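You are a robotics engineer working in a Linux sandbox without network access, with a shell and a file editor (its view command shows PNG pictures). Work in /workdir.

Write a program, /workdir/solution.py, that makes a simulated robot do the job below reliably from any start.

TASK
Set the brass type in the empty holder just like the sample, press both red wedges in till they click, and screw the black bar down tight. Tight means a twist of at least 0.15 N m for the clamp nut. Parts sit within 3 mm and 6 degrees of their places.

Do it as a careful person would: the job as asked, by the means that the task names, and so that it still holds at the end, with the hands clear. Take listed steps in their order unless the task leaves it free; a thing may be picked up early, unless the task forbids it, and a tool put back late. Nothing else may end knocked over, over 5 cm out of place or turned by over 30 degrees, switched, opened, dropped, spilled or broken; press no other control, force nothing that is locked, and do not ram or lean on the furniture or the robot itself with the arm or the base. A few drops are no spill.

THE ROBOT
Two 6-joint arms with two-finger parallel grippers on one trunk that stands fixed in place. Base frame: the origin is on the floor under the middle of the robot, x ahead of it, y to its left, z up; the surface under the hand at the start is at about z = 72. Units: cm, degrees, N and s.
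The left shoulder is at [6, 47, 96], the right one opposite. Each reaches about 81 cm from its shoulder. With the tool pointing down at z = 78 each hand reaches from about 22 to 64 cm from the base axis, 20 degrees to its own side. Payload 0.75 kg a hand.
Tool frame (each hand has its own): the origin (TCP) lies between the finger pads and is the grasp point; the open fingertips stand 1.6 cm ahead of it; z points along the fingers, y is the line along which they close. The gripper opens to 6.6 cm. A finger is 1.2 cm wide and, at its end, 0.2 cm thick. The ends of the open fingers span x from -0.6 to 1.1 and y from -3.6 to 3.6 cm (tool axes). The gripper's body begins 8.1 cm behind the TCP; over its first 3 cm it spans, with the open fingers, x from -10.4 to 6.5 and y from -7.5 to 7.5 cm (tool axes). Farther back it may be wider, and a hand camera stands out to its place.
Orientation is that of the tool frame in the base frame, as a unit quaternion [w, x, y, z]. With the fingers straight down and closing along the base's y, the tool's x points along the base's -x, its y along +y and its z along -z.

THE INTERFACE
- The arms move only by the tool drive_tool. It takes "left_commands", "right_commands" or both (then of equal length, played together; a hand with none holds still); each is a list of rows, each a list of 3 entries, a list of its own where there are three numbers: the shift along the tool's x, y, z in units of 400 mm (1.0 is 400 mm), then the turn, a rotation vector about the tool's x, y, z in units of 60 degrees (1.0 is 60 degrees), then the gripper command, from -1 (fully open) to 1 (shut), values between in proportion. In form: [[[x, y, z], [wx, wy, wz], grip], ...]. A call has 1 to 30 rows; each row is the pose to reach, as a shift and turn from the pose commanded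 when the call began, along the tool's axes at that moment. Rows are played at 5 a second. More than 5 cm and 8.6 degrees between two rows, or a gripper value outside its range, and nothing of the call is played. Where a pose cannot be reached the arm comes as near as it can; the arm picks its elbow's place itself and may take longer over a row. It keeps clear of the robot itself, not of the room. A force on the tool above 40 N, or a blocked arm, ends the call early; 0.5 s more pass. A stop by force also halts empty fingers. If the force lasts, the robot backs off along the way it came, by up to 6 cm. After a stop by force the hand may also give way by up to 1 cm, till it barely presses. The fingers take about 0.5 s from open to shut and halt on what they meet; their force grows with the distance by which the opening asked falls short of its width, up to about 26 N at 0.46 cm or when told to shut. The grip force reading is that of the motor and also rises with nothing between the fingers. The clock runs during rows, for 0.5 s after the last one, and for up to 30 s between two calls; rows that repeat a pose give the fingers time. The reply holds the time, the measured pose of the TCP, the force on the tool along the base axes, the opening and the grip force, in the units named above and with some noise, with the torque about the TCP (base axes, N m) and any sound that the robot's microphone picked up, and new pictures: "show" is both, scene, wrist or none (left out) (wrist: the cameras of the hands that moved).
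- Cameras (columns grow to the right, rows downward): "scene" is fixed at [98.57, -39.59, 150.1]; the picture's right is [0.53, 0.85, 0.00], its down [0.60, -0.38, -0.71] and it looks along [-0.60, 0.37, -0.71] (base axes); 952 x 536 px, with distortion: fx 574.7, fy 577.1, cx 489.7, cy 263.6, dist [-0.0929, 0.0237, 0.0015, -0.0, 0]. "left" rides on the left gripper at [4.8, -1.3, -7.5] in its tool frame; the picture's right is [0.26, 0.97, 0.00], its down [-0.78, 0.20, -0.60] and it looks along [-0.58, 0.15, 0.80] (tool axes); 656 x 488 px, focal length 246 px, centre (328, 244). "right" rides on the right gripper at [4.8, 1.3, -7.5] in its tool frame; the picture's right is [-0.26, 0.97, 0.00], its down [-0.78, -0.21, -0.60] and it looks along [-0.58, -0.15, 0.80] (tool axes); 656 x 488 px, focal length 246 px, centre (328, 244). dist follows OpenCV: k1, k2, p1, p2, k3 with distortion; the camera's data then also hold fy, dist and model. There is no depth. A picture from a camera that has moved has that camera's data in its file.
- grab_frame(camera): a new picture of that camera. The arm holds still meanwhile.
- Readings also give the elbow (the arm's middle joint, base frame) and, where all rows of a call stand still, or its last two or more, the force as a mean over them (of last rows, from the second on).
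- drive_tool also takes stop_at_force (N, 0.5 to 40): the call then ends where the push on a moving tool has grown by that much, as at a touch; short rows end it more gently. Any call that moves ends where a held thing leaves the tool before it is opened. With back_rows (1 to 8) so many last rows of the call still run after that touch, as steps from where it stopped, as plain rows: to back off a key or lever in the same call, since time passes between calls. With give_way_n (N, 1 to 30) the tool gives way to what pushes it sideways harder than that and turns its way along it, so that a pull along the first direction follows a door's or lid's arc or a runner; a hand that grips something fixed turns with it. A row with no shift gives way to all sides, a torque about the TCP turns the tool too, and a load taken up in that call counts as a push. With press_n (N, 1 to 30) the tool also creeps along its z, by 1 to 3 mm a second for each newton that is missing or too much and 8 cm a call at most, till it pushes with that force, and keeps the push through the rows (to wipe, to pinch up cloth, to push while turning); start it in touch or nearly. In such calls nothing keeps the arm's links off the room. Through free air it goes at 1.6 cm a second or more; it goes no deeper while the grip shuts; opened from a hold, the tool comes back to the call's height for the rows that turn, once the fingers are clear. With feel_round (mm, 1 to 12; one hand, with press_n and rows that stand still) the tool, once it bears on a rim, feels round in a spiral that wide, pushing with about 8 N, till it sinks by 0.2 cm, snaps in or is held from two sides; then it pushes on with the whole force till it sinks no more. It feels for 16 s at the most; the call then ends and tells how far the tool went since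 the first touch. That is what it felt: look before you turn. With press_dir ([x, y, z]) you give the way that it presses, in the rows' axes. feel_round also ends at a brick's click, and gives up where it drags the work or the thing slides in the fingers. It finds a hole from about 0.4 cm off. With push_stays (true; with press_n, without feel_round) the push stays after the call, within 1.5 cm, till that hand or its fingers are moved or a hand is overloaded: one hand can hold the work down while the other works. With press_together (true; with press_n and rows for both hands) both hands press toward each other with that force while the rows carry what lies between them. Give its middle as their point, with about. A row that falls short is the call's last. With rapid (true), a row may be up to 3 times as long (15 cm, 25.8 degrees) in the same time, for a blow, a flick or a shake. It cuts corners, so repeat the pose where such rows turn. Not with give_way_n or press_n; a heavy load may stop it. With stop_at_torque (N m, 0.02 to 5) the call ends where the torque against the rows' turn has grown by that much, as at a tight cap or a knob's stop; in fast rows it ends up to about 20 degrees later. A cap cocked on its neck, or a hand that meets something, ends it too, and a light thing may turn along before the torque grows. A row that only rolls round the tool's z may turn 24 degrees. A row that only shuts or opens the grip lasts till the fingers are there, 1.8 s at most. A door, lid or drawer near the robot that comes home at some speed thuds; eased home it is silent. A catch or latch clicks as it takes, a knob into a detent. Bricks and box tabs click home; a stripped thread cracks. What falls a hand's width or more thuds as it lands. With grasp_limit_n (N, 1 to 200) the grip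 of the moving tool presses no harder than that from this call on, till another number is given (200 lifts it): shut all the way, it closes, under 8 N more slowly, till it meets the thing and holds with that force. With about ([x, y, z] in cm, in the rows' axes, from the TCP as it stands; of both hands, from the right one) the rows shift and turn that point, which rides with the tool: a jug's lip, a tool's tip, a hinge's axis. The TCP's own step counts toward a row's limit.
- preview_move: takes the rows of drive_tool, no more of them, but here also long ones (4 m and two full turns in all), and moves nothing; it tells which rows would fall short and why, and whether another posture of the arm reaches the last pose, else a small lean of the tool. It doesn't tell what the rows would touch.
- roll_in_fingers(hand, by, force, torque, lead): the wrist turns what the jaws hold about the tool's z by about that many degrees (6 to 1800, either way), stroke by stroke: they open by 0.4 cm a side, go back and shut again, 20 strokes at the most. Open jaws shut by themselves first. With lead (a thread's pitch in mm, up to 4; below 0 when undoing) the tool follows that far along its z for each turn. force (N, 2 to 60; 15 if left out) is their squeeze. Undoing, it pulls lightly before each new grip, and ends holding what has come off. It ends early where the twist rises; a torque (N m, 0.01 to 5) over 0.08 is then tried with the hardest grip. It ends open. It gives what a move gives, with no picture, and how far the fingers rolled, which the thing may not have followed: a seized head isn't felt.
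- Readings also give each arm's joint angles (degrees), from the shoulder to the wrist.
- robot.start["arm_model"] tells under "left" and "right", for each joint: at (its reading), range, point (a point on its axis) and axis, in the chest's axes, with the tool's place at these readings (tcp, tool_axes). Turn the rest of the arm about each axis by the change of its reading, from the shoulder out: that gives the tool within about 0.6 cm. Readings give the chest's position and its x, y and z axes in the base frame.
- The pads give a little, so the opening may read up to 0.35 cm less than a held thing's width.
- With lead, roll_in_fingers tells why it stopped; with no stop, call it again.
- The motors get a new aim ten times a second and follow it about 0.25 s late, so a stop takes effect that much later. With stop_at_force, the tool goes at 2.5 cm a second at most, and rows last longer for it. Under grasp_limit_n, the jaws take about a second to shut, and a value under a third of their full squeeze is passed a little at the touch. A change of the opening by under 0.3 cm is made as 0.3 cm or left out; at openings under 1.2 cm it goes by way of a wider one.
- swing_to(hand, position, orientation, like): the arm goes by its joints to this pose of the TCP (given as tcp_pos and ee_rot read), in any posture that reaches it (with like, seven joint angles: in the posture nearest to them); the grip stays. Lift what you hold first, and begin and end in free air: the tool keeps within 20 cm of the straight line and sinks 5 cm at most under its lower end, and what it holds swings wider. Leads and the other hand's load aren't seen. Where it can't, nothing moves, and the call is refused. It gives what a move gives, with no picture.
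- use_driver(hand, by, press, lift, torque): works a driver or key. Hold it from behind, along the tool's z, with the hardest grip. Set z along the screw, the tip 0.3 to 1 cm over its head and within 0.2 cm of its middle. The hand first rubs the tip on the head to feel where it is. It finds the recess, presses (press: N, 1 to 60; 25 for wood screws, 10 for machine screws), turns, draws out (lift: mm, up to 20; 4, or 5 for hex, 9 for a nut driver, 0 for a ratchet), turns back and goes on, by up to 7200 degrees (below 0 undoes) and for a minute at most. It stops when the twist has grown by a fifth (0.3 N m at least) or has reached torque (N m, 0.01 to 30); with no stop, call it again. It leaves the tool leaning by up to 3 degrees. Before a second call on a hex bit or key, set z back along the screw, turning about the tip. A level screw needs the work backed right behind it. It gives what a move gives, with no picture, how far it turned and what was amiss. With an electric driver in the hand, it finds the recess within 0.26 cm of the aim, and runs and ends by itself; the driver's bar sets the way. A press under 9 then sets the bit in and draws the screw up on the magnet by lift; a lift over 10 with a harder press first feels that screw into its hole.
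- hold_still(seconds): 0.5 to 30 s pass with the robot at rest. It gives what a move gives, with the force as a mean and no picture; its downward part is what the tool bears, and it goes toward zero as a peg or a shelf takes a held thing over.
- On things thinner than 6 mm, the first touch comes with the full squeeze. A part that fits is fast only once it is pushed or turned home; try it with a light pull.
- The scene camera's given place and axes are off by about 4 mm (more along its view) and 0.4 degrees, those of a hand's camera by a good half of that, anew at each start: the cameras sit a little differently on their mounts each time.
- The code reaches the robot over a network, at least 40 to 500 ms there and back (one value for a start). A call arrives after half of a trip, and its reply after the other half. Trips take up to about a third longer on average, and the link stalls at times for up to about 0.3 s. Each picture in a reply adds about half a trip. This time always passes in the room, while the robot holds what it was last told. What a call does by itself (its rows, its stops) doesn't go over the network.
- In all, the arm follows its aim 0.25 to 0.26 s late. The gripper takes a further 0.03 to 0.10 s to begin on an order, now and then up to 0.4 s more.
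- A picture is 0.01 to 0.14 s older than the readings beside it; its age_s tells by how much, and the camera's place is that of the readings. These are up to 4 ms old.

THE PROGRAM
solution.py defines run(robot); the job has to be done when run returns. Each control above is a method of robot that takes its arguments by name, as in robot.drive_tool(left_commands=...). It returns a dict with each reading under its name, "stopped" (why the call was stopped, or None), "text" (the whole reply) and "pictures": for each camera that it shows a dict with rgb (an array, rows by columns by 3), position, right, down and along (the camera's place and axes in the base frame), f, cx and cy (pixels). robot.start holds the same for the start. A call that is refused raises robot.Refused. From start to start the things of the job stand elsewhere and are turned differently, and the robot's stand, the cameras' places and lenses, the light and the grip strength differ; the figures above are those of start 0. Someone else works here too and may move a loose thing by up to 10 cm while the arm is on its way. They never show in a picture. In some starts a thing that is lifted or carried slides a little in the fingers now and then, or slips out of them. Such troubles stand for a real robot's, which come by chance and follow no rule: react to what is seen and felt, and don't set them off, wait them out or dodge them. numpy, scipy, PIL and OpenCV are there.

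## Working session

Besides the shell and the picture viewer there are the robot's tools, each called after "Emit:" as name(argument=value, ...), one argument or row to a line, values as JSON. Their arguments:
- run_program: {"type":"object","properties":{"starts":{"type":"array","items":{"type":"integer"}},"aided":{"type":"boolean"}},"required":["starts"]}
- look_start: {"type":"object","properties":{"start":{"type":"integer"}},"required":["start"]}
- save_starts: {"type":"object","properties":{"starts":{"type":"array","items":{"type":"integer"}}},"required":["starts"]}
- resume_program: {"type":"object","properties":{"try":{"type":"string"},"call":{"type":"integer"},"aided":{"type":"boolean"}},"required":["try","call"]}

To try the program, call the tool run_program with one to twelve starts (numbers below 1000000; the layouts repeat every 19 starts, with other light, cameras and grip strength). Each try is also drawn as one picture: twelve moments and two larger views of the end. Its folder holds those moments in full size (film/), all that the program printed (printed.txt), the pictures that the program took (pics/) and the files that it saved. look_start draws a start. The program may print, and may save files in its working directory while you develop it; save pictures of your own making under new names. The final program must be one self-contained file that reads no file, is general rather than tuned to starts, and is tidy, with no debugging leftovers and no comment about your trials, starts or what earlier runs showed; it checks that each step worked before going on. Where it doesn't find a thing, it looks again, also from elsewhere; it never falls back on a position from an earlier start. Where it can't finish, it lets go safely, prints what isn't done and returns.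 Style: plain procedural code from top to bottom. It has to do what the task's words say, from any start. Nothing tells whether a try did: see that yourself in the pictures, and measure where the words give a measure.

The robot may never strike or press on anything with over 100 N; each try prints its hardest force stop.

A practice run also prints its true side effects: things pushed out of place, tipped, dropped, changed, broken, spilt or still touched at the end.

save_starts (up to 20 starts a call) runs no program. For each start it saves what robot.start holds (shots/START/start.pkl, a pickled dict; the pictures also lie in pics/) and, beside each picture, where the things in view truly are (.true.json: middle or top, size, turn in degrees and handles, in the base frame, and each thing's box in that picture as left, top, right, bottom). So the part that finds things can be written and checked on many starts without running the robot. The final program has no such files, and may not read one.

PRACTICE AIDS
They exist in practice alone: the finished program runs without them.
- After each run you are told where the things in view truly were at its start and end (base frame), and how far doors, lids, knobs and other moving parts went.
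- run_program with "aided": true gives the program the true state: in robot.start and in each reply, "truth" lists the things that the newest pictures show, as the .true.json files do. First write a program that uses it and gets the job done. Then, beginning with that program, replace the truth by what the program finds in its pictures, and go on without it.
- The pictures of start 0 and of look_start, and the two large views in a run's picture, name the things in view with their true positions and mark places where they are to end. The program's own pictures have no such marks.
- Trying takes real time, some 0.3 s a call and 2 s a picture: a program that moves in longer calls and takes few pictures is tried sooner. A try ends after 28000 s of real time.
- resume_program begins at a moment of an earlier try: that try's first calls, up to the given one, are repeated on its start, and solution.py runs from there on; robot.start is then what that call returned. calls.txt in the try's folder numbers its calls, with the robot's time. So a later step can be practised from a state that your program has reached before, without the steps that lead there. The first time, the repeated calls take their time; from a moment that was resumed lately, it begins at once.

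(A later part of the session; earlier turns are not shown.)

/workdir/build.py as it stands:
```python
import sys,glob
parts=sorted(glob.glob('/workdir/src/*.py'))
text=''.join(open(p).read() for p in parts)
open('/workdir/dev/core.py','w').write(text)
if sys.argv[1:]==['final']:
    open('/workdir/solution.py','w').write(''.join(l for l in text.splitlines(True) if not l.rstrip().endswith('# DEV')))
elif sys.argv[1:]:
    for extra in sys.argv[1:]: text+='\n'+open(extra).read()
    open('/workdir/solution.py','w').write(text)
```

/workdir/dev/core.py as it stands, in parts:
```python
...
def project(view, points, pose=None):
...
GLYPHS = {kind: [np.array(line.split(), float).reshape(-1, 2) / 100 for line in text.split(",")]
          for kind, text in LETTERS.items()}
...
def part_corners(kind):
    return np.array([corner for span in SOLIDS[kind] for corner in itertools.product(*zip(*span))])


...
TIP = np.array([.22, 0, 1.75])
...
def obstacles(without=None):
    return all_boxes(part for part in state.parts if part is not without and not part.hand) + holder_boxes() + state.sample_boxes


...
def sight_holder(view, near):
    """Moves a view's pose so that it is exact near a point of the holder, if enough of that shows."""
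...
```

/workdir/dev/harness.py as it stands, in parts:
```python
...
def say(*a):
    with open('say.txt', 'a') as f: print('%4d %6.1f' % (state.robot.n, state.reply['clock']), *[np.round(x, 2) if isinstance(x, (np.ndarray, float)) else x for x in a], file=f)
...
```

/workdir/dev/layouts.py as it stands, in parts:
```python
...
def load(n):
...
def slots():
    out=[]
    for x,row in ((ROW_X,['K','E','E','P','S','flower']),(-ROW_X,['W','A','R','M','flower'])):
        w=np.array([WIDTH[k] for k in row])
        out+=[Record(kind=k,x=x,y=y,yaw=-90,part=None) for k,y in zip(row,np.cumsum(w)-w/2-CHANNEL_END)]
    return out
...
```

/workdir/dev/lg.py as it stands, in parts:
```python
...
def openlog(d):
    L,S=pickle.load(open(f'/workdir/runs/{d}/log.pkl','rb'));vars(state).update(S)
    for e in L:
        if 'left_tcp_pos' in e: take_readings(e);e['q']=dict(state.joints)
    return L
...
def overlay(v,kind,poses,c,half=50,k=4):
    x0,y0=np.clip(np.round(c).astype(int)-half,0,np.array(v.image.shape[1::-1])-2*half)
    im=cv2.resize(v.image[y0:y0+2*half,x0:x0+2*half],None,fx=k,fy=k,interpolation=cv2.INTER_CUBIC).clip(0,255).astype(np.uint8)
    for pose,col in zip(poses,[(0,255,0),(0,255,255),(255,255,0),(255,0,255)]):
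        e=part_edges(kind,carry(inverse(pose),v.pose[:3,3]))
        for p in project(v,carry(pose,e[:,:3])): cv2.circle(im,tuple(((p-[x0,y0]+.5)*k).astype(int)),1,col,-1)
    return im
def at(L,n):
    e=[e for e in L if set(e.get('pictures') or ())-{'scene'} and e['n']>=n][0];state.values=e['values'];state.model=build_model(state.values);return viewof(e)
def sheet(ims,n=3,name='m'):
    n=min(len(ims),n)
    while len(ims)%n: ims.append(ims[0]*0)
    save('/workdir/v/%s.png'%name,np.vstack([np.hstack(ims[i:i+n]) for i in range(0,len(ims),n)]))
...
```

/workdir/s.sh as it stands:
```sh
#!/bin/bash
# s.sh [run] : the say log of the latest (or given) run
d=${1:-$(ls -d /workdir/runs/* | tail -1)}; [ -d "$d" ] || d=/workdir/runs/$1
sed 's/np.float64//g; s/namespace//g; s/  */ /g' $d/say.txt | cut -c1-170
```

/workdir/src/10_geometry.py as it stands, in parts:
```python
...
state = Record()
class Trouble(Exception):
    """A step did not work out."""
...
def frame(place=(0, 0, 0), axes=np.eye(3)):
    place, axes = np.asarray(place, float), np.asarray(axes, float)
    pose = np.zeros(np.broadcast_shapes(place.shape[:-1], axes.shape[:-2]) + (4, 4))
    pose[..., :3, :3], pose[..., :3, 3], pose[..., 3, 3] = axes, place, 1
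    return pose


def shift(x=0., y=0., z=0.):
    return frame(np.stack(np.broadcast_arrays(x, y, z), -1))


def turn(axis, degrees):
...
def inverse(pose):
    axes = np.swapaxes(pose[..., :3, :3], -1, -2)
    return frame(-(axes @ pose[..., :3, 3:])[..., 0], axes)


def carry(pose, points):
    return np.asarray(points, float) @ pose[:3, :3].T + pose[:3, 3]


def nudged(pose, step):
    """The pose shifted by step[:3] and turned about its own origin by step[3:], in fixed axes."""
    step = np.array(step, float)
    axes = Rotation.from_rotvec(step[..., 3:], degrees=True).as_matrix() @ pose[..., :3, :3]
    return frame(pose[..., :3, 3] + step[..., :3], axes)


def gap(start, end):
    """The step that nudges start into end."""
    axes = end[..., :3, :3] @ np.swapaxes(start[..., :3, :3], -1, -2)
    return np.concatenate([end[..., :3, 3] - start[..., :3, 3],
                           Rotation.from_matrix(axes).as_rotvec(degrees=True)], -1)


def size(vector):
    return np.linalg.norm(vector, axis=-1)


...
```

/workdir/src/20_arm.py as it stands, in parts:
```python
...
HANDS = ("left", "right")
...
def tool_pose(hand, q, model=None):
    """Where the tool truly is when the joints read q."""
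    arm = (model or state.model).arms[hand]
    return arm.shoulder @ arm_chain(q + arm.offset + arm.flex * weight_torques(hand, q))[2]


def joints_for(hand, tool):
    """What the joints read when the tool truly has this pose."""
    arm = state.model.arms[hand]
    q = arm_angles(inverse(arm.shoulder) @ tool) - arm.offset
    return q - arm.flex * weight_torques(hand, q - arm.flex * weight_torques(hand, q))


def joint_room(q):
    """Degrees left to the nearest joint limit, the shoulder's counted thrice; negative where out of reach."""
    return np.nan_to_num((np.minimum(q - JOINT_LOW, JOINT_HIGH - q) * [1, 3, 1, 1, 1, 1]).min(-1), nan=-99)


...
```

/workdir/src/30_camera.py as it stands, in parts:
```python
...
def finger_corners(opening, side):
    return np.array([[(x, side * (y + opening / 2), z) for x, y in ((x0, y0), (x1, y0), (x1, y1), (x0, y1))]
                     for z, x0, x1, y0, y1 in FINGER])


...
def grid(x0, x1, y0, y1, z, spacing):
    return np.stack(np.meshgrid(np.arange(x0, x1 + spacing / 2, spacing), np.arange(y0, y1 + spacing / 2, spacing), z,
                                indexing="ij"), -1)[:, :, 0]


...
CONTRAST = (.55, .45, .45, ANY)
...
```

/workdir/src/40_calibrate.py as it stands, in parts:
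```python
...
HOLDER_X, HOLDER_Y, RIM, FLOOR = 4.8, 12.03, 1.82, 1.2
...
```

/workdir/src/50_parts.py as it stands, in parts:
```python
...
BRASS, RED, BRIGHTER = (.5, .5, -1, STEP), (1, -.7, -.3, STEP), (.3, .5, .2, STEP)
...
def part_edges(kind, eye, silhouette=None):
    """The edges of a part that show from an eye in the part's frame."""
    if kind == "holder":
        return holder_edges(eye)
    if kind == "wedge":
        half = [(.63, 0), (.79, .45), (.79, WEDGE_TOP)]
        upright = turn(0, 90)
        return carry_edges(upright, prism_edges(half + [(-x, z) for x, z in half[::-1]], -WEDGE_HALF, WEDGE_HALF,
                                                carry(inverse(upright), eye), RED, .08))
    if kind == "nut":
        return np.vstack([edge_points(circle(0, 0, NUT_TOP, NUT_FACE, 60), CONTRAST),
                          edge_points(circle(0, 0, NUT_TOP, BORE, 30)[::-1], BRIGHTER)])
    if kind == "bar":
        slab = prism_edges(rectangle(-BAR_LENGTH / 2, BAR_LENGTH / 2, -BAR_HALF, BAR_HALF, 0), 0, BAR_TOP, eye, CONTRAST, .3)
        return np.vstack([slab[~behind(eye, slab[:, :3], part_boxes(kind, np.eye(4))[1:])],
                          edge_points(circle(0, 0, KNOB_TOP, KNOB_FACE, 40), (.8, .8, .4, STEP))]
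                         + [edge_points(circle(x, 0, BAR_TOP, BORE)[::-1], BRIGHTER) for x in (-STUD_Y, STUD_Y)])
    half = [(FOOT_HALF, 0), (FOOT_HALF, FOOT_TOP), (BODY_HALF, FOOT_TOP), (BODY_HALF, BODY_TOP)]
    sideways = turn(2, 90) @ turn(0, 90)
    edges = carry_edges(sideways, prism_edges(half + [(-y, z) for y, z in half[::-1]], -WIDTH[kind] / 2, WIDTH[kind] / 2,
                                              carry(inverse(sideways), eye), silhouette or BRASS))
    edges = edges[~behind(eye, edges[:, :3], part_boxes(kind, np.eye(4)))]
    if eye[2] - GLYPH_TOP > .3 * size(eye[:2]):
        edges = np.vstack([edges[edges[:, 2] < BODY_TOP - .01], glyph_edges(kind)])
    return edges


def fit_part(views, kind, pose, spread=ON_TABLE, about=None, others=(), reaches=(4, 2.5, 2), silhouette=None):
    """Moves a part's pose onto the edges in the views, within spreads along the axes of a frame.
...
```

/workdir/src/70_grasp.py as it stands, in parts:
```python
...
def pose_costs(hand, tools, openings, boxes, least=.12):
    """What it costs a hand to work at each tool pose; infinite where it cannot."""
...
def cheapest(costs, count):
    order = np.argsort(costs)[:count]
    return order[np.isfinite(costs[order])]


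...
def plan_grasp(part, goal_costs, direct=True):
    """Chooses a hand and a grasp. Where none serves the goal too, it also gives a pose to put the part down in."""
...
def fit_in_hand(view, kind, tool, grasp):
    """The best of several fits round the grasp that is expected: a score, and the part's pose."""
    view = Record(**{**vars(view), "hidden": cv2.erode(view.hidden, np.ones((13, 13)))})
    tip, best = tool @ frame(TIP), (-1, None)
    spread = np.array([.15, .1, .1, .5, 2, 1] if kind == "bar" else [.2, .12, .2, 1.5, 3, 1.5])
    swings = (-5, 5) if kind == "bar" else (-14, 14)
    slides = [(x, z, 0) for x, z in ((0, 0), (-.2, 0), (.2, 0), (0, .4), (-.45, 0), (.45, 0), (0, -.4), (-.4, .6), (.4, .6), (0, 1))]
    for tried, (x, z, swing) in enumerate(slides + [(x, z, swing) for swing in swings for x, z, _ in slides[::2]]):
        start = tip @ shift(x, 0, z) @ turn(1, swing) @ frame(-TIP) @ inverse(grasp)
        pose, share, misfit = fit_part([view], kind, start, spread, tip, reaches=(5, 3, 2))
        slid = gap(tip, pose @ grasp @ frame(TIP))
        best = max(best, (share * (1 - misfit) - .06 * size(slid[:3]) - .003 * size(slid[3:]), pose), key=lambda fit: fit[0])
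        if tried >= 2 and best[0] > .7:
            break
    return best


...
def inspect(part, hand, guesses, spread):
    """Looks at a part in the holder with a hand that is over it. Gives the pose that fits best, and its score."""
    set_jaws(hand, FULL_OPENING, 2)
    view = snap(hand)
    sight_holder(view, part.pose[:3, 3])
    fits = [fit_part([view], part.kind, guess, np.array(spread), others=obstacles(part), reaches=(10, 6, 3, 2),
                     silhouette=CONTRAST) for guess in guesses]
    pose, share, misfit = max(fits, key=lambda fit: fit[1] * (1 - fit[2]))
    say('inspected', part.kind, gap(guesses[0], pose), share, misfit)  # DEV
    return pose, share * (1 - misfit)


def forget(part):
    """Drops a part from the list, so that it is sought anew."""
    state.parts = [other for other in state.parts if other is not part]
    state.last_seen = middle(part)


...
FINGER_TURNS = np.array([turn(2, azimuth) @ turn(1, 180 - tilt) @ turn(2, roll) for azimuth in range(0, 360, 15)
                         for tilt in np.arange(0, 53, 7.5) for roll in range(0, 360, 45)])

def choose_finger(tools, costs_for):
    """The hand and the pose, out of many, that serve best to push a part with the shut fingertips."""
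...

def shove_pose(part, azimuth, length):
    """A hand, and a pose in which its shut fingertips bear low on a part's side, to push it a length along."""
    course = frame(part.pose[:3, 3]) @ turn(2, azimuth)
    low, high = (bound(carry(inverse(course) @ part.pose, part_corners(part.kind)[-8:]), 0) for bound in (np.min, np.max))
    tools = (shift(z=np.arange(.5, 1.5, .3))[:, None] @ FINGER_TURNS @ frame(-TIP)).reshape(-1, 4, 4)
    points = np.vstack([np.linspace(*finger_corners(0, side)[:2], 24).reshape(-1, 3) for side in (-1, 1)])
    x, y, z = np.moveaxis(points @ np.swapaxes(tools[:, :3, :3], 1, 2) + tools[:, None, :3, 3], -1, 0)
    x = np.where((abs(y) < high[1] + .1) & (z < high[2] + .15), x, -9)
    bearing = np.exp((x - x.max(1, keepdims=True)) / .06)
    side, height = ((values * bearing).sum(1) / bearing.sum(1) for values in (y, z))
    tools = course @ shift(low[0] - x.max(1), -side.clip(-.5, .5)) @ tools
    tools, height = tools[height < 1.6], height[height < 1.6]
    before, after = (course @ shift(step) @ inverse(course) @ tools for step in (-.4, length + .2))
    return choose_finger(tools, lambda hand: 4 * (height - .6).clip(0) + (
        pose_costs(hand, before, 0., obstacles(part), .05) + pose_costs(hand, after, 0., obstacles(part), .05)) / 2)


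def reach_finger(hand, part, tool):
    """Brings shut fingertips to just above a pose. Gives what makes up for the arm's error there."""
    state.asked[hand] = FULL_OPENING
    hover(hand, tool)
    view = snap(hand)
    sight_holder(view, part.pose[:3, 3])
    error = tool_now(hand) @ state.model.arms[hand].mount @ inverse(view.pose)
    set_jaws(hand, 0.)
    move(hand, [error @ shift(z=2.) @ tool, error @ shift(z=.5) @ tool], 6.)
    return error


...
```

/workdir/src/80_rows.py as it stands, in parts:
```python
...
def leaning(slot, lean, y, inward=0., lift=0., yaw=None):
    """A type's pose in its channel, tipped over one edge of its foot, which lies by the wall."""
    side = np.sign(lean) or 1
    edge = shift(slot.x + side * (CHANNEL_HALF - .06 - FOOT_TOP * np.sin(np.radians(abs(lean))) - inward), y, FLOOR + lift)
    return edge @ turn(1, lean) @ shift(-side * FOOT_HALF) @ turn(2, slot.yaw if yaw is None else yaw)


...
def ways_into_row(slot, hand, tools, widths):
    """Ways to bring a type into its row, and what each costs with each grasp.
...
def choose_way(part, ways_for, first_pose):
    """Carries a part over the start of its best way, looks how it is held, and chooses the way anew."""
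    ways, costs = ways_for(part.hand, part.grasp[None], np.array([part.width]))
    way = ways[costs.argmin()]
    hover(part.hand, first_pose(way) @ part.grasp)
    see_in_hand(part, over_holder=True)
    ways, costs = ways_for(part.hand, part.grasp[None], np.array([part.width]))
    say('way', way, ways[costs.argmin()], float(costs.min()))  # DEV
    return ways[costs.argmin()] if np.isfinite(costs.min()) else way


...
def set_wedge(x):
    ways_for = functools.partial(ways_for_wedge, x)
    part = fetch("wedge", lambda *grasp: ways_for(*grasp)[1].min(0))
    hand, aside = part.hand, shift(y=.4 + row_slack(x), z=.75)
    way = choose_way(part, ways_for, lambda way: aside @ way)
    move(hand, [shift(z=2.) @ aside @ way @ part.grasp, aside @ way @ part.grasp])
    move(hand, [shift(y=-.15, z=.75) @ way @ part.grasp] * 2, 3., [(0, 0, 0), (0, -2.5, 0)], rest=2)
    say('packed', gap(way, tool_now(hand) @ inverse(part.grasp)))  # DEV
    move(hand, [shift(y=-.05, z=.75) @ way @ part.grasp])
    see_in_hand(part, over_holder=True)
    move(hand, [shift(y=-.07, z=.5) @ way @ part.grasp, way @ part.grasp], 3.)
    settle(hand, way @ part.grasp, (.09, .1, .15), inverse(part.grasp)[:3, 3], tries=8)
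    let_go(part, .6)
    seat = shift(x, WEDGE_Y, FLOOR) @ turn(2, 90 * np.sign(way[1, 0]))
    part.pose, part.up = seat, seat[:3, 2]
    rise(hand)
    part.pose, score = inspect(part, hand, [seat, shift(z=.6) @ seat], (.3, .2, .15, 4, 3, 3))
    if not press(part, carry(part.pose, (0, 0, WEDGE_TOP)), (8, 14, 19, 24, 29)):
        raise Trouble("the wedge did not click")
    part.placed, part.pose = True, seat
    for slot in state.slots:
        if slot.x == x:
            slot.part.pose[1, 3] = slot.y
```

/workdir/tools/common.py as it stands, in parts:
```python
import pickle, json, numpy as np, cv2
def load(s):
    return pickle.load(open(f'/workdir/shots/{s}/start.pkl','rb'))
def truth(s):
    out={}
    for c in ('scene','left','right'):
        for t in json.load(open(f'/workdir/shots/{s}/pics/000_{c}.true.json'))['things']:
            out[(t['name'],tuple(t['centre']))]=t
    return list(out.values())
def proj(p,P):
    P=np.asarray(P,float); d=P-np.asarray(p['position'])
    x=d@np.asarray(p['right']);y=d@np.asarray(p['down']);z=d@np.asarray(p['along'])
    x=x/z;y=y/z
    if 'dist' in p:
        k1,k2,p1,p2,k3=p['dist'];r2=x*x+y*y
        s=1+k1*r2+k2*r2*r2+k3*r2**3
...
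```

```bash
cd /workdir && ./s.sh 030_start1 | sed -n '/STEP 13/,$p' | grep -v "holder\|cpu" | head -48 | cut -c1-150; echo; ./s.sh 030_start14 | grep "plan\|finger\|TROUBLE\|inspected\|down\|shoved" | cut -c1-150 | head -24
```

```text
 210 506.3 STEP 13 pressing a wedge in
 227 547.2 plan wedge left 2.56 [ -8.92 13.62 0.8 34.65 -85.03 34.57] tilt 52.46 w 2.1 False
 231 563.0 settled 0 [ 0.03 -0.03 0.04]
 235 572.9 in hand wedge 0.73 2.02 [ 0.01 0.08 0.37 -0.98 13.61 -1.57]
 235 572.9 way [[ 0. -1. 0. 2.54]
 [ 1. 0. 0. 6.12]
 [ 0. 0. 1. 1.4 ]
 [ 0. 0. 0. 1. ]] [[ 0. -1. 0. 2.54]
 [ 1. 0. 0. 6.12]
 [ 0. 0. 1. 1.4 ]
 [ 0. 0. 0. 1. ]] 0.34
 237 577.7 packed [-0.04 -0.31 1.06 -0.14 -0.17 -0.1 ]
 239 580.4 in hand wedge 0.86 2.02 [ 0.06 0.04 -0.02 0.46 1.83 0.6 ]
 243 587.2 settled 3 [0.07 0.08 0.04]
 247 593.3 inspected wedge [ 0.12 0.01 0.14 -2.42 -0.46 0.35] 0.79 0.16
 247 593.3 finger left 0.6 tilt 22.5 [-36.5 56.44 56.78 -22.43 56.18 -26.05]
 252 604.6 settled 1 [0.04 0.03 0.09]
 253 606.5 press 0 [ 0.13 -0.05 0.35] 56.16 [-0.12 0.11 2.05]
 254 608.7 press 8 [ 0.14 -0.07 0.32] 56.14 [ 0.61 -1.13 9.17]
 255 611.0 press 14 [ 0.1 -0.07 0.31] 56.17 [ 2.43 -1.53 13.19]
 256 613.4 press 19 [ 0.08 -0.07 0.32] 55.96 [ 2.59 -3.14 16.8 ]
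 257 616.0 press 24 [ 0.1 -0.07 0.3 ] 56.05 [ 0.75 -2.91 21.17]
 258 618.7 press 29 [ 0.1 -0.08 0.27] 56.11 [ 2.91 -3.03 26.65]
 259 620.7 TROUBLE the wedge did not click
 261 623.9 plan wedge left 3.24 [ 2.66 6.13 1.34 -2.26 1.53 90.34] tilt 17.42 w 2.1 False
 264 631.3 settled 0 [-0.1 0.09 -0.06]
 268 638.0 in hand wedge 0.83 2.02 [ 0.14 0.07 0.13 -1.34 -4.13 0.34]
 268 638.0 way [[ 0. -1. 0. 2.54]
 [ 1. 0. 0. 6.12]
 [ 0. 0. 1. 1.4 ]
 [ 0. 0. 0. 1. ]] [[ 0. -1. 0. 2.54]
 [ 1. 0. 0. 6.12]
 [ 0. 0. 1. 1.4 ]
 [ 0. 0. 0. 1. ]] 0.65
 270 642.7 packed [-0.14 -0.25 0.94 0.11 0.18 -0.23]
 272 645.3 in hand wedge 0.93 2.02 [ 0.02 0.01 -0.05 -0.07 0.49 -0.58]
 273 647.5 settled 0 [0.05 0.01 0.04]
 277 654.3 inspected wedge [ 0.12 -0.02 0.11 2.37 -0.95 -0.2 ] 0.92 0.13
 277 654.3 finger left 1.3 tilt 22.5 [-36.7 56.77 56.17 -22.31 56.37 -26.39]
 281 664.2 settled 0 [ 0.1 -0. 0.25]
 282 666.0 press 0 [ 0.16 -0.01 0.27] 56.67 [ 0.51 -0.47 1.74]
 283 668.1 press 8 [ 0.14 -0.03 0.21] 56.64 [ 1.56 -1.19 10.99]
 284 670.4 press 14 [ 0.12 -0.01 0.22] 56.67 [ 3.47 -2.82 13.05]
 285 672.7 press 19 [ 0.14 -0.03 0.2 ] 56.9 [ 0.78 -0.54 17.9 ]
 286 675.2 press 24 [ 0.13 -0.03 0.19] 56.74 [ 4.53 -3.85 22.09]
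 287 678.2 press 29 [ 0.13 -0.04 0.18] 56.59 [ 4.8 -4.34 26.12]
 288 680.1 TROUBLE the wedge did not click
 290 683.2 plan wedge left 3.23 [ 2.66 6.1 1.31 1.11 -2.6 89.79] tilt 12.67 w 2.1 False

 26 67.8 plan K left 7.31 [-11.72 28.95 0. 0.04 0.04 85.52] tilt 7.5 w 2.0 [ -13. 7. 0. -0. -0. -105.]
 37 92.2 plan K right 3.97 [ -12.78 6.94 0. -0. -0. -105. ] tilt 37.5 w 2.0 False
 47 113.4 down [-0.05 -0. 0.01 -0.04 -0.32 0.04] 1.93 66.41
 53 121.0 inspected K [-0.05 -0.01 0.01 0.09 0.04 -0.29] 0.93 0.15
 53 121.0 plan E right 10.3 [ -6.45 -8.44 -0. 0. 0.04 -147.2 ] tilt 29.99 w 2.69 False
 62 139.6 down [ 0.16 -0.05 0.3 0.14 -0.33 -0.04] 2.58 63.39
 67 145.1 inspected E [ 0.03 0.03 -0.06 -0.05 -0.2 -0.06] 0.94 0.14
 67 145.1 plan E left 10.01 [ -14.11 2.5 -0. -0.05 -0.03 -151.72] tilt 37.54 w 2.69 False
 77 168.9 down [-0.01 0.04 0.02 0.28 0.12 0.03] 2.58 65.93
 82 174.9 inspected E [ 0.08 -0. -0.03 -0.52 -0.39 -0.65] 0.98 0.09
 82 174.9 plan P left 9.44 [-12.39 40.83 -0. -0.03 0.01 -81.74] tilt 29.99 w 2.76 False
 92 193.7 down [-0.02 0.14 -0.01 0.05 0.07 0.03] 2.65 63.98
 97 199.3 inspected P [ 0.06 0.12 -0.04 -0.75 -0.63 -0.65] 0.97 0.11
 97 199.3 TROUBLE no hand can get at the S
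 99 202.6 TROUBLE no hand can get at the S
 101 205.3 TROUBLE no hand can get at the S
 103 208.0 TROUBLE no hand can get at the S
 105 210.8 TROUBLE no hand can get at the S
 107 213.5 TROUBLE no hand can get at the S
```

```bash
cd /workdir && cat > dev/t32.py <<'E'
from lg import *
import sys
L,S=pickle.load(open(f'/workdir/runs/{sys.argv[1]}/log.pkl','rb'));name=sys.argv[2];a=int(sys.argv[3]) if len(sys.argv)>3 else 0;last=None
for e in L:
    if e['n']>=a and e.get('truth'):
        s=' '.join('%s y%d t%d'%(t['centre'],t['yaw'],t['tilt']) for t in e['truth'] if name in t['name'] and t['centre'][2]>73.9)
        if s and s!=last: print(e['n'],s)
        last=s
E
cd dev; python t32.py 030_start1 wedge 230 | head -30;  python t32.py 030_start5 wedge 230 | head -12; cd ..; ./s.sh 018_start0 | tail -12; ./s.sh 030_start1 | grep "inspected wedge\|press 29"; ./s.sh 030_start5 | grep "inspected wedge\|press 29"; cat runs/030_start1/printed.txt | tail -5 | cut -c1-300
```

```text
233 [37.8, 11.8, 78.7] y-29 t90
234 [50.2, 5.7, 79.4] y90 t0
236 [50.0, 6.0, 75.7] y89 t14
237 [50.0, 5.0, 76.1] y89 t14
238 [50.1, 5.3, 75.8] y89 t14
239 [50.1, 5.3, 75.7] y89 t14
240 [50.1, 5.6, 75.1] y89 t15
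241 [50.2, 5.6, 75.1] y89 t15
242 [50.3, 5.5, 75.0] y90 t15
243 [50.1, 5.5, 75.0] y90 t15
244 [50.2, 5.3, 75.0] y89 t20
245 [50.1, 5.3, 75.0] y90 t19
253 [50.1, 5.3, 74.9] y89 t19
254 [50.1, 5.3, 74.9] y89 t20
255 [50.1, 5.3, 74.9] y90 t20
259 [50.1, 5.3, 74.9] y89 t19
265 [50.0, 5.3, 74.9] y90 t19
266 [49.8, 5.5, 79.1] y89 t19
267 [50.1, 6.0, 79.6] y89 t21
269 [50.2, 6.1, 75.8] y90 t17
270 [50.0, 5.1, 76.0] y90 t17
271 [50.0, 5.3, 75.7] y90 t17
273 [50.1, 5.4, 75.0] y90 t17
274 [50.1, 5.3, 75.0] y91 t19
282 [50.1, 5.3, 75.0] y90 t19
283 [50.1, 5.3, 74.9] y90 t20
287 [50.1, 5.3, 74.9] y90 t21
288 [50.1, 5.3, 74.9] y90 t20
294 [50.0, 5.3, 74.9] y90 t20
295 [49.9, 5.4, 79.2] y90 t21
251 [37.9, -6.0, 78.5] y17 t90
252 [41.3, -6.9, 78.9] y88 t90
262 [41.6, -6.8, 78.5] y36 t90
263 [55.1, 10.7, 79.4] y91 t1
265 [55.0, 10.7, 75.8] y90 t11
266 [55.0, 10.0, 75.9] y91 t11
267 [55.2, 10.3, 75.9] y90 t11
269 [55.0, 10.5, 75.1] y90 t13
270 [55.2, 10.4, 75.0] y90 t13
271 [55.1, 10.3, 75.0] y90 t13
278 [55.1, 10.2, 75.0] y91 t15
288 [55.1, 10.2, 74.9] y91 t16
 0 605.2 poke left 22.5
 4 612.6 0 [-0.08 0.02 0.03 0.04 0.15 0.05] [-1.06 0.86 1.93] [-0.02 -0.01 0.02] 0.0, 5.1, 74.5] y91 t1
 6 614.4 3 [-0.04 0.02 0.01 -0.1 -0.01 0.03] [-0.54 0. 5.41] [-0.05 0.04 -0.01] 0.0, 5.1, 74.5] y91 t0
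 8 616.2 6 [-0.04 0.07 -0.01 0.05 -0.16 -0.12] [ 0.06 -0.72 10.17] [-0.08 0.02 0.01] 0.0, 5.1, 74.5] y91 t2
 10 618.3 9 [-0.15 0.09 -0.04 0.1 0.2 -0. ] [-1.31 0.48 10.35] [-0.01 0.1 0.01] 9.9, 5.1, 74.5] y91 t4
 12 620.3 12 [-0.18 0.07 -0.05 0.06 0.41 0.1 ] [-1.77 0.72 12.97] [-0.08 0.07 0.03] 9.9, 5.1, 74.5] y91 t5
 14 622.5 15 [-0.07 0.1 -0.12 -0.09 0.19 0.11] heard: snap [ 1.49 -1.69 14.46] [-0.07 0.1 0.03] 0.0, 5.1, 74.4] y91 t1
 18 626.9 [59.2, -3.5, 72.8] y127 t90 [50.0, 5.1, 74.4] y91 t0
 18 626.9 checkpoint wedges
 247 593.3 inspected wedge [ 0.12 0.01 0.14 -2.42 -0.46 0.35] 0.79 0.16
 258 618.7 press 29 [ 0.1 -0.08 0.27] 56.11 [ 2.91 -3.03 26.65]
 277 654.3 inspected wedge [ 0.12 -0.02 0.11 2.37 -0.95 -0.2 ] 0.92 0.13
 287 678.2 press 29 [ 0.13 -0.04 0.18] 56.59 [ 4.8 -4.34 26.12]
 314 725.6 inspected wedge [-0.11 0.04 0.6 0.17 1.08 -0.3 ] 0.94 0.09
 325 750.5 press 29 [-0.15 0.01 -0.19] 59.0 [ 4.2 -3.17 21.5 ]
 346 787.9 inspected wedge [ 0.11 -0.02 0.58 2.59 0.12 -0.17] 0.99 0.04
 357 812.8 press 29 [-0.18 0.09 -0.23] 55.98 [ 2.69 -2.04 22.18]
 378 850.7 inspected wedge [ 0.15 0.02 0.57 -1.42 -0.12 -0.04] 0.96 0.06
 388 874.4 press 29 [ 0.02 0.09 -0.16] 54.87 [ 4.07 -2.75 21.44]
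 415 921.6 inspected wedge [-0.07 0.13 0.56 2.34 0.15 -0.31] 0.95 0.07
 425 945.1 press 29 [-0.05 0.05 -0.16] 54.69 [ 3.21 -3.56 24.89]
 281 598.0 inspected wedge [ 0.08 -0.09 0.67 3.14 0.6 0.01] 0.9 0.12
 291 619.2 press 29 [-0.23 0.02 -0.29] 55.72 [ 3.93 -3.4 21.43]
 312 651.9 inspected wedge [ 0.12 0.1 0.75 -0.29 0.67 0.54] 0.91 0.12
 323 673.8 press 29 [-0.22 0.14 -0.27] 56.12 [ 2.4 -2.23 21.25]
 344 707.1 inspected wedge [ 0.08 0.07 0.64 -1.95 0.89 1.01] 0.81 0.14
 355 728.6 press 29 [-0.18 0.07 -0.15] 56.52 [ 3.07 -2.05 24.38]
 376 760.8 inspected wedge [ 0.18 -0.29 0.66 -0.75 -0.15 -0.17] 0.93 0.04
 387 783.4 press 29 [-0.29 0.07 -0.3 ] 55.8 [ 4.63 -3.82 21.15]
 409 817.5 inspected wedge [ 0.02 0.09 0.59 -1.99 0.12 -0.12] 0.74 0.17
 420 839.0 press 29 [-0.17 0.05 -0.09] 56.34 [ 2.69 -2.59 24.06]
 444 875.0 inspected wedge [ 0.12 0.09 0.7 -1.1 0.58 -0.47] 0.84 0.21
 455 896.9 press 29 [-0.15 0.01 -0.28] 56.07 [ 5.66 -5.29 21.76]
FAILED 13 pressing a wedge in the wedge did not click
clock 956.6
```

```bash
cd /workdir && cat > dev/t33.py <<'E'
from lg import *
core.say=lambda *a:None
ims=[]
for run,ns in (('030_start1',(235,239,247)),('030_start5',(264,268,275))):
    L=openlog(run)
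    for n in ns:
        v=at(L,n)
        tip=carry(tool_pose(v.hand,v.joints),TIP)
        c=project(v,tip) if v.opening<4 else project(v,np.array([2.54,6.12,3.]))
        ims.append(overlay(v,'wedge',[],c,50,4))
sheet(ims,3)
E
cd dev; python t33.py
```

```text
(no output)
```

View /workdir/v/m.png

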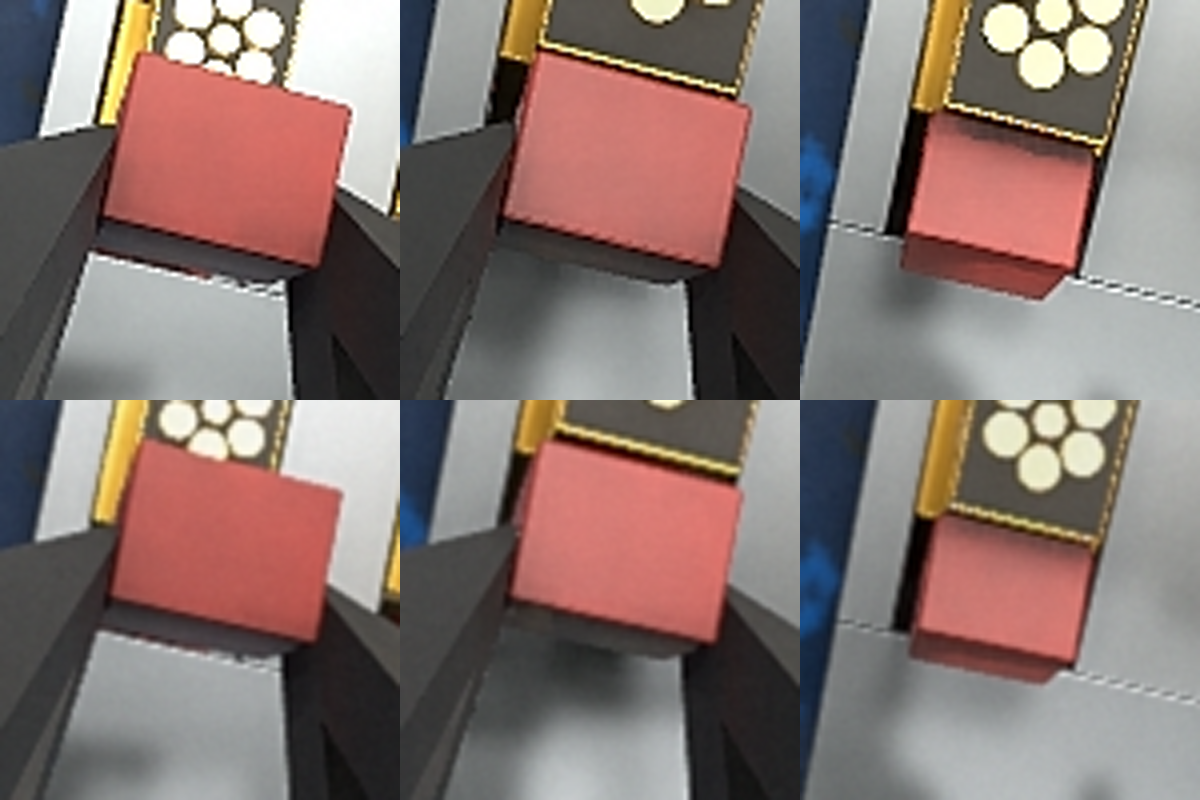

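```bash
cd /workdir && sed -i 's/carry(inverse(upright), eye), RED, .08))/carry(inverse(upright), eye), silhouette or RED, .08))/' src/50_parts.py && sed -n '/^def find_edges/,/^def carry_edges/p' src/30_camera.py && python build.py && cat > dev/t34.py <<'E'
from lg import *
import re
core.say=lambda *a:None
for run in ('030_start1','030_start5'):
    L=openlog(run);lines=open(f'/workdir/runs/{run}/say.txt').read().splitlines()
    state.parts=[p for p in state.parts if p.placed]
    for l in lines:
        if 'inspected wedge' not in l: continue
        n=int(l.split()[0]);v=at(L,n);e=[e for e in L if e['n']==n][0]
        t=[t for t in e['truth'] if 'wedge' in t['name'] and t['centre'][2]>74][0]
        seat=shift(2.54,6.12,FLOOR)@turn(2,90);sight_holder(v,seat[:3,3]);out=''
        for g in (seat,shift(2.54,6.6,FLOOR+.6)@turn(0,18)@turn(2,90)):
            for sil in (RED,CONTRAST):
                pose,share,mis=fit_part([v],'wedge',g,np.array([.3,.2,.15,4,3,3]),others=obstacles(),reaches=(10,6,3,2),silhouette=sil)
                out+=' | %s %.2f'%(np.round(gap(seat,pose)[[1,2,3]],1),share*(1-mis))
        print(n,t['tilt'],re.sub(' +',' ',out))
E
cd dev; python t34.py
```

```text
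def find_edges(view, pose, edges, reach):
    """Searches across each edge. Gives its pixel, the normal there and the strength found."""
    points = carry(pose, edges[:, :3])
    pixels = project(view, points)
    along = project(view, points + .01 * edges[:, 3:6] @ pose[:3, :3].T) - pixels
    along /= size(along)[:, None] + 1e-9
    normal = along[:, ::-1] * [1, -1]
    offsets = np.arange(-reach - 1.5, reach + 1.6, .5)
    line = pixels[:, None] + offsets[None, :, None] * normal[:, None]
    colours = sum(sample(view.image, line + side * along[:, None]) for side in (-1.5, -.5, .5, 1.5)) / 4
    profile = (colours * edges[:, None, 6:9]).sum(-1)
    kind = edges[:, 9:]
    strength = np.select([kind == STEP, kind == LINE],
                         [profile[:, 4:] - profile[:, :-4], profile[:, 4:] + profile[:, :-4] - 2 * profile[:, 2:-2]],
                         size((colours[:, 4:] - colours[:, :-4]) * edges[:, None, 6:9]))
    offsets = offsets[2:-2]
    inner = strength[:, 1:-1]
    peaks = (inner >= strength[:, :-2]) & (inner >= strength[:, 2:])
    best = (peaks * np.sqrt(inner.clip(0)) * np.exp(-.5 * (offsets[1:-1] / reach)**2)).argmax(1) + 1
    a, b, c = (strength[np.arange(len(best)), best + i] for i in (-1, 0, 1))
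    found = pixels + (offsets[best] + .25 * np.clip((a - c) / (a - 2 * b + c - 1e-6), -2, 2))[:, None] * normal
    return found, normal, np.where((b >= a) & (b >= c) & in_sight(view, found), b, 0)


def prism_edges(outline, low, high, eye, colour, spacing=.12):
    """The edges of an upright prism that face the eye: its outline against the room, and its creases."""
    outline = np.array(outline, float)[:, :2]
    ahead = np.roll(outline, -1, 0) - outline
    sides = (eye[0] - outline[:, 0]) * ahead[:, 1] - (eye[1] - outline[:, 1]) * ahead[:, 0] > 0
    edges = []
    for i, (a, b) in enumerate(zip(outline, outline + ahead)):
        for start, end, left, right in (((*a, high), (*b, high), eye[2] > high, sides[i]),
                                        ((*a, low), (*b, low), sides[i], eye[2] < low),
                                        ((*a, low), (*a, high), sides[i - 1], sides[i])):
            if left != right:
                edges.append(edge_points([start, end] if left else [end, start], colour, spacing, False))
            elif left and (start[2] == end[2] or ahead[i] @ ahead[i - 1] < .8 * size(ahead[i]) * size(ahead[i - 1])):
                edges.append(edge_points([start, end], CONTRAST, spacing, False))
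    return np.vstack(edges)


def carry_edges(pose, edges):
247 19  | [-0.1 0.1 1.9] 0.73 | [-0.1 0.1 2.6] 0.85 | [ 0.6 0.6 20.1] 0.92 | [ 0.3 0.8 12. ] 0.47
277 19  | [-0. 0.1 2.4] 0.81 | [-0.1 0.1 2.1] 0.94 | [ 0.6 0.6 19.7] 0.93 | [ 0.6 0.6 19.4] 0.69
314 14  | [-0.1 0.1 0.9] 0.77 | [-0.1 0.1 2. ] 0.76 | [ 0.4 0.5 14.8] 0.90 | [ 0.4 0.6 14.8] 0.85
346 11  | [0. 0.2 2.1] 0.75 | [-0.1 0.2 0.9] 0.81 | [ 0.3 0.6 11.1] 0.94 | [ 0.3 0.7 11.2] 0.64
378 14  | [ 0. 0.3 -1.8] 0.81 | [-0.1 0.1 2.8] 0.81 | [ 0.4 0.6 15.1] 0.91 | [ 0.4 0.5 15.1] 0.87
415 15  | [0.3 0.2 5.9] 0.77 | [ 0.5 0.2 14.7] 0.77 | [ 0.4 0.5 15.6] 0.92 | [ 0.4 0.6 15.6] 0.90
281 15  | [ 0. 0.2 -1.1] 0.47 | [ 0.5 0.2 15.1] 0.74 | [ 0.4 0.6 15.6] 0.81 | [ 0.4 0.7 15.6] 0.65
312 17  | [ 0. 0.3 -1.7] 0.55 | [0. 0.1 5.6] 0.51 | [ 0.5 0.6 17.9] 0.85 | [ 0.5 0.6 18.2] 0.86
344 24  | [ 0. 0.1 -2.5] 0.63 | [-0.1 0.1 2.6] 0.46 | [ 0.8 0.6 23.8] 0.79 | [ 0.8 0.6 24. ] 0.68
376 20  | [-0.3 0.1 -0.6] 0.70 | [-0.3 0. -1.3] 0.69 | [ 0.6 0.6 19.6] 0.77 | [ 0.6 0.5 20.1] 0.91
409 25  | [ 0.1 0.1 -1.9] 0.63 | [-0.1 0.1 2.9] 0.63 | [ 0.8 0.6 25.3] 0.91 | [ 0.8 0.6 25.3] 0.72
444 22  | [ 0.1 0.1 -0.5] 0.64 | [0. 0.2 6.1] 0.54 | [ 0.7 0.6 22.1] 0.83 | [ 0.7 0.5 22.5] 0.89
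```

```bash
cd /workdir && python - <<'E'
t=open('src/70_grasp.py').read()
t=t.replace("pose, share, misfit = fit_part([view], kind, start, spread, tip, reaches=(5, 3, 2))","pose, share, misfit = fit_part([view], kind, start, spread, tip, reaches=(5, 3, 2), silhouette=CONTRAST if kind == \"wedge\" else None)")
t=t.replace("""                     silhouette=CONTRAST) for guess in guesses]""","""                     silhouette=None if part.kind == "wedge" else CONTRAST) for guess in guesses]""")
open('src/70_grasp.py','w').write(t)
E
python build.py && cat > dev/t35.py <<'E'
from lg import *
import re
core.say=lambda *a:None
for run in ('030_start1','030_start5'):
    L=openlog(run);lines=open(f'/workdir/runs/{run}/say.txt').read().splitlines()
    for l in [l for l in lines if 'in hand wedge' in l][:7]:
        n=int(l.split()[0]);v=at(L,n);e=[e for e in L if e['n']==n][0]
        t=[t for t in e['truth'] if 'wedge' in t['name'] and t['centre'][2]>74][0]
        if t['tilt']>60: continue
        tool=tool_pose(v.hand,v.joints);tip=carry(tool,TIP)
        c=carry(inverse(nudged(state.site,state.values[:6])),t['centre']);c[0]=tip[0];out=''
        for d in (0,-10,10):
            p0=frame(c)@turn(0,t['tilt']+d)@turn(2,90)@shift(z=-1.2)
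            s,pose=fit_in_hand(v,'wedge',tool,inverse(p0)@tool)
            out+=' | %.1f s%.2f'%(gap(turn(2,90),pose)[3],s)
        print(n,t['tilt'],out)
E
cd dev; python t35.py
```

```text
235 0  | 2.6 s0.68 | 2.8 s0.67 | 3.1 s0.70
239 14  | 8.0 s0.66 | 3.6 s0.72 | 22.0 s0.60
268 21  | 22.1 s0.75 | 10.9 s0.73 | 14.7 s0.81
272 17  | 17.9 s0.80 | 6.0 s0.73 | 18.2 s0.82
297 18  | 16.3 s0.77 | 8.3 s0.77 | 11.1 s0.76
301 13  | 11.6 s0.76 | 3.0 s0.83 | 14.0 s0.62
335 15  | 14.6 s0.83 | 6.0 s0.79 | 15.7 s0.80
264 1  | 2.0 s0.70 | -10.2 s0.77 | 2.4 s0.69
268 11  | 1.1 s0.82 | 1.5 s0.80 | 1.0 s0.79
301 14  | 14.4 s0.83 | 3.2 s0.85 | 14.8 s0.80
305 14  | 14.8 s0.80 | 2.9 s0.79 | 15.2 s0.75
333 18  | 18.9 s0.71 | 8.4 s0.83 | 19.6 s0.72
337 17  | 17.5 s0.70 | 5.1 s0.76 | 18.2 s0.68
```

```bash
cd /workdir && python - <<'E'
t=open('src/70_grasp.py').read()
a=t.index('def shove_pose'); b=t.index('def reach_finger')
t=t[:a]+'''def shove_pose(part, azimuth, length):
    """A hand, and a pose in which its shut fingertips bear low on a part's side, to push it a length along."""
    course = frame(part.pose[:3, 3]) @ turn(2, azimuth)
    low, high = (bound(carry(inverse(course) @ part.pose, part_corners(part.kind)[-8:]), 0) for bound in (np.min, np.max))
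    tools = course @ shift(low[0], 0, 1) @ FINGER_TURNS @ frame(-TIP)
    turns = FINGER_TURNS[np.max([joint_room(joints_for(hand, tools)) for hand in HANDS], 0) > -3]
    spots = frame(grid(0, 0, .45 - high[1], high[1] - .45, 0, (high[1] - .45) / 1.01)[:, 0])
    tools = (shift(z=np.arange(.5, 1.5, .3))[:, None, None] @ spots[:, None] @ turns @ frame(-TIP)).reshape(-1, 4, 4)
    points = np.vstack([np.linspace(*finger_corners(0, side)[:2], 30)[:20, 2:].reshape(-1, 3) for side in (-1, 1)])
    x, y, z = np.moveaxis(np.float32(points @ np.swapaxes(tools[:, :3, :3], 1, 2) + tools[:, None, :3, 3]), -1, 0)
    x = np.where((abs(y) < high[1] + .1) & (z < high[2] + .15), x, -9)
    bearing = np.exp((x - x.max(1, keepdims=True)) / .05)
    side, height = ((values * bearing).sum(1) / bearing.sum(1) for values in (y, z))
    costs = 4 * (height - .6).clip(0) + abs(side) + 2 * (x.max(1) - x[:, [0, 1, 40, 41]].max(1))
    chosen = cheapest(np.where(height < 1.7, costs, np.inf), 9000)
    tools = course @ shift(low[0] - x.max(1)[chosen]) @ tools[chosen]
    before, after = (course @ shift(step) @ inverse(course) @ tools for step in (-.4, length + .1))
    say('shove options', len(chosen))  # DEV
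    state.debug = height[chosen], side[chosen], tools  # DEV
    return choose_finger(tools, lambda hand: costs[chosen] + (
        pose_costs(hand, before, 0., obstacles(part), .05) + pose_costs(hand, after, 0., obstacles(part), .05)) / 2)


'''+t[b:]
t=t.replace("for roll in range(0, 360, 45)])","for roll in range(0, 360, 15)])")
t=t.replace('''    spread = np.array([.15, .1, .1, .5, 2, 1] if kind == "bar" else [.2, .12, .2, 1.5, 3, 1.5])
    swings = (-5, 5) if kind == "bar" else (-14, 14)
''','''    spread = np.array({"bar": [.15, .1, .1, .5, 2, 1], "wedge": [.2, .12, .2, .3, .3, .3]}.get(kind, [.2, .12, .2, 1.5, 3, 1.5]))
    swings = {"bar": (-5, 5), "wedge": ()}.get(kind, (-14, 14))
''')
open('src/70_grasp.py','w').write(t)
t=open('src/80_rows.py').read()
t=t.replace('''    part.pose, score = inspect(part, hand, [seat, shift(z=.6) @ seat], (.3, .2, .15, 4, 3, 3))
''','''    guesses = [nudged(seat, (0, y, z, lean, 0, 0)) for y, z, lean in ((0, 0, 0), (.5, .6, 18), (-.2, .3, -18))]
    part.pose, score = inspect(part, hand, guesses, (.3, .2, .15, 4, 3, 3))
    miss = gap(seat, part.pose)
    if score < .4:
        forget(part)
    if score < .4 or miss[2] > .45 or size(miss[3:5]) > 9:
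        raise Trouble("the wedge does not stand in its gap")
''')
t=t.replace("say('way', way, ways[costs.argmin()], float(costs.min()))","say('way', costs.argmin(), way if isinstance(way, Record) else gap(np.eye(4), ways[costs.argmin()]), float(costs.min()))")
open('src/80_rows.py','w').write(t)
E
grep -n "def grid" -A4 src/30_camera.py; python build.py; cat > dev/t24.py <<'E'
from layouts import *
core.say=lambda *a:None
def chain(p,goal,direct=True):
    out='';pose=p.pose
    for i in range(4):
        t0=time.time();pl=plan_grasp(p,goal,direct);direct=True
        out+='%s%.0f%s%s%s>'%(pl.hand[0],pl.cost,'R'*(pl.play<1),'D'*int(p.kind in GLYPHS and abs(pl.grasp[:2,1]).max()<.95),'(%.0fs)'%(time.time()-t0)*(time.time()-t0>8))
        if pl.stop is None: break
        p.pose=pl.stop
    return out[:-1],pl
if __name__=='__main__':
  for n in map(int,sys.argv[1:]):
    load(n);line='%2d %s'%(n,nudged(state.site,state.values[:6])[:2,3].round(1));state.slots=slots()
    for s in state.slots[:6]:
        p=next(p for p in state.parts if p.kind==s.kind and not p.placed)
        c,pl=chain(p,lambda h,t,w:ways_into_row(s,h,t,w)[1].min(0));line+=' '+s.kind[0]+':'+c;p.hand=pl.hand
        ways,costs=ways_into_row(s,pl.hand,pl.grasp[None],np.array([pl.width]));w=ways[costs.argmin()];p.hand=None
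        line+='[%d,%d,%.1f q%.0f]'%(w.lean,w.rest,w.short,joints_for(pl.hand,leaning(s,w.rest,s.y+w.short,yaw=w.yaw)@pl.grasp)[1])
        p.placed=True;s.part=p
        if w.short:
            p.pose=leaning(s,0,s.y+w.short);t0=time.time()
            h,t=shove_pose(p,-90,w.short)
            if h:
                i=abs(state.debug[2]-t).sum((1,2)).argmin()
                line+='{%s h%.1f s%.1f q%.0f %.0fs}'%(h[0],state.debug[0][i],state.debug[1][i],joints_for(h,t)[1],time.time()-t0)
            else: line+='{X}'
        p.pose=leaning(s,0,s.y)
    print(line,flush=True)
E
cd dev; (python t24.py 9 3 13 > /tmp/a.txt 2>&1 & python t24.py 14 16 18 > /tmp/b.txt 2>&1; wait); cat /tmp/a.txt /tmp/b.txt
```

```text
109:def grid(x0, x1, y0, y1, z, spacing):
110-    return np.stack(np.meshgrid(np.arange(x0, x1 + spacing / 2, spacing), np.arange(y0, y1 + spacing / 2, spacing), z,
111-                                indexing="ij"), -1)[:, :, 0]
112-
113-
 9 [58.4 -6.7] K:l6>r2[-16,-5,0.0 q65] E:l8>r4[-16,-9,0.0 q65] E:r7[16,0,1.3 q63]{r h1.0 s-1.0 q65 0s} P:l12>r8[-16,-9,0.6 q66]{r h1.3 s-1.0 q65 0s} S:l14>r10D[-16,-5,1.3 q65]{r h1.4 s-1.1 q65 0s} f:l15>r12D[-16,-5,1.3 q65]{l h1.2 s-1.0 q64 0s}
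 3 [57.  -5.7] K:r4[-24,-9,0.0 q66] E:r7>r3[-16,-9,0.0 q63] E:l8>r4[-24,-9,0.0 q66] P:l9>r5[-24,-9,0.0 q65] S:l14>r10D[-16,-5,1.3 q63]{l h1.4 s-1.0 q64 0s} f:l9D[-16,-5,1.3 q65]{l h1.3 s-1.0 q63 0s}
13 [57.5 -6. ] K:l6>r2[-16,-5,0.0 q66] E:l8>r4[-16,-9,0.0 q64] E:l9>r5[-16,-9,0.0 q64] P:l9>r6[-24,-9,0.0 q66] S:l14>r10D[-16,-5,1.3 q64]{r h1.5 s-1.0 q63 0s} f:l12D[-16,-9,1.3 q66]{l h1.2 s-1.0 q63 0s}
14 [57.8 -0.8] K:l7>r4[-16,-9,0.0 q65] E:r10D[-16,-5,1.3 q64]{r h1.4 s-1.1 q65 0s} E:r11D[-16,-9,1.3 q65]{l h1.2 s-0.9 q64 0s} P:l11D[-16,-5,1.3 q65]{l h0.9 s-1.0 q62 0s} S:l13>l9D[-16,-9,1.3 q64]{l h0.9 s-1.0 q62 0s} f:l8D[-16,0,1.3 q66]{l h1.3 s-1.0 q62 0s}
16 [57.6 -1.2] K:l7>r3[-24,-9,0.0 q66] E:r21R>r10D[-16,-5,1.3 q63]{r h1.3 s-1.0 q64 0s} E:l14>r11D[-16,-9,1.3 q64]{r h1.5 s-1.0 q64 0s} P:l10D[-16,-5,1.3 q65]{l h0.9 s-1.0 q63 0s} S:l9D[-16,-9,1.3 q65]{l h0.9 s-1.0 q62 0s} f:l8D[-16,-5,1.3 q63]{l h1.2 s-1.0 q58 0s}
18 [58.4 -6.4] K:l6>r2[-16,-9,0.0 q63] E:l8>r4[-16,-9,0.0 q66] E:l9>r5[-24,-9,0.0 q65] P:l15>r8[-16,-9,0.6 q66]{r h1.3 s-1.0 q62 0s} S:l20D>r11D[-16,-9,1.3 q63]{r h1.5 s-1.0 q63 0s} f:l15>r11D[-16,-5,1.3 q65]{l h1.2 s-1.0 q63 0s}
```

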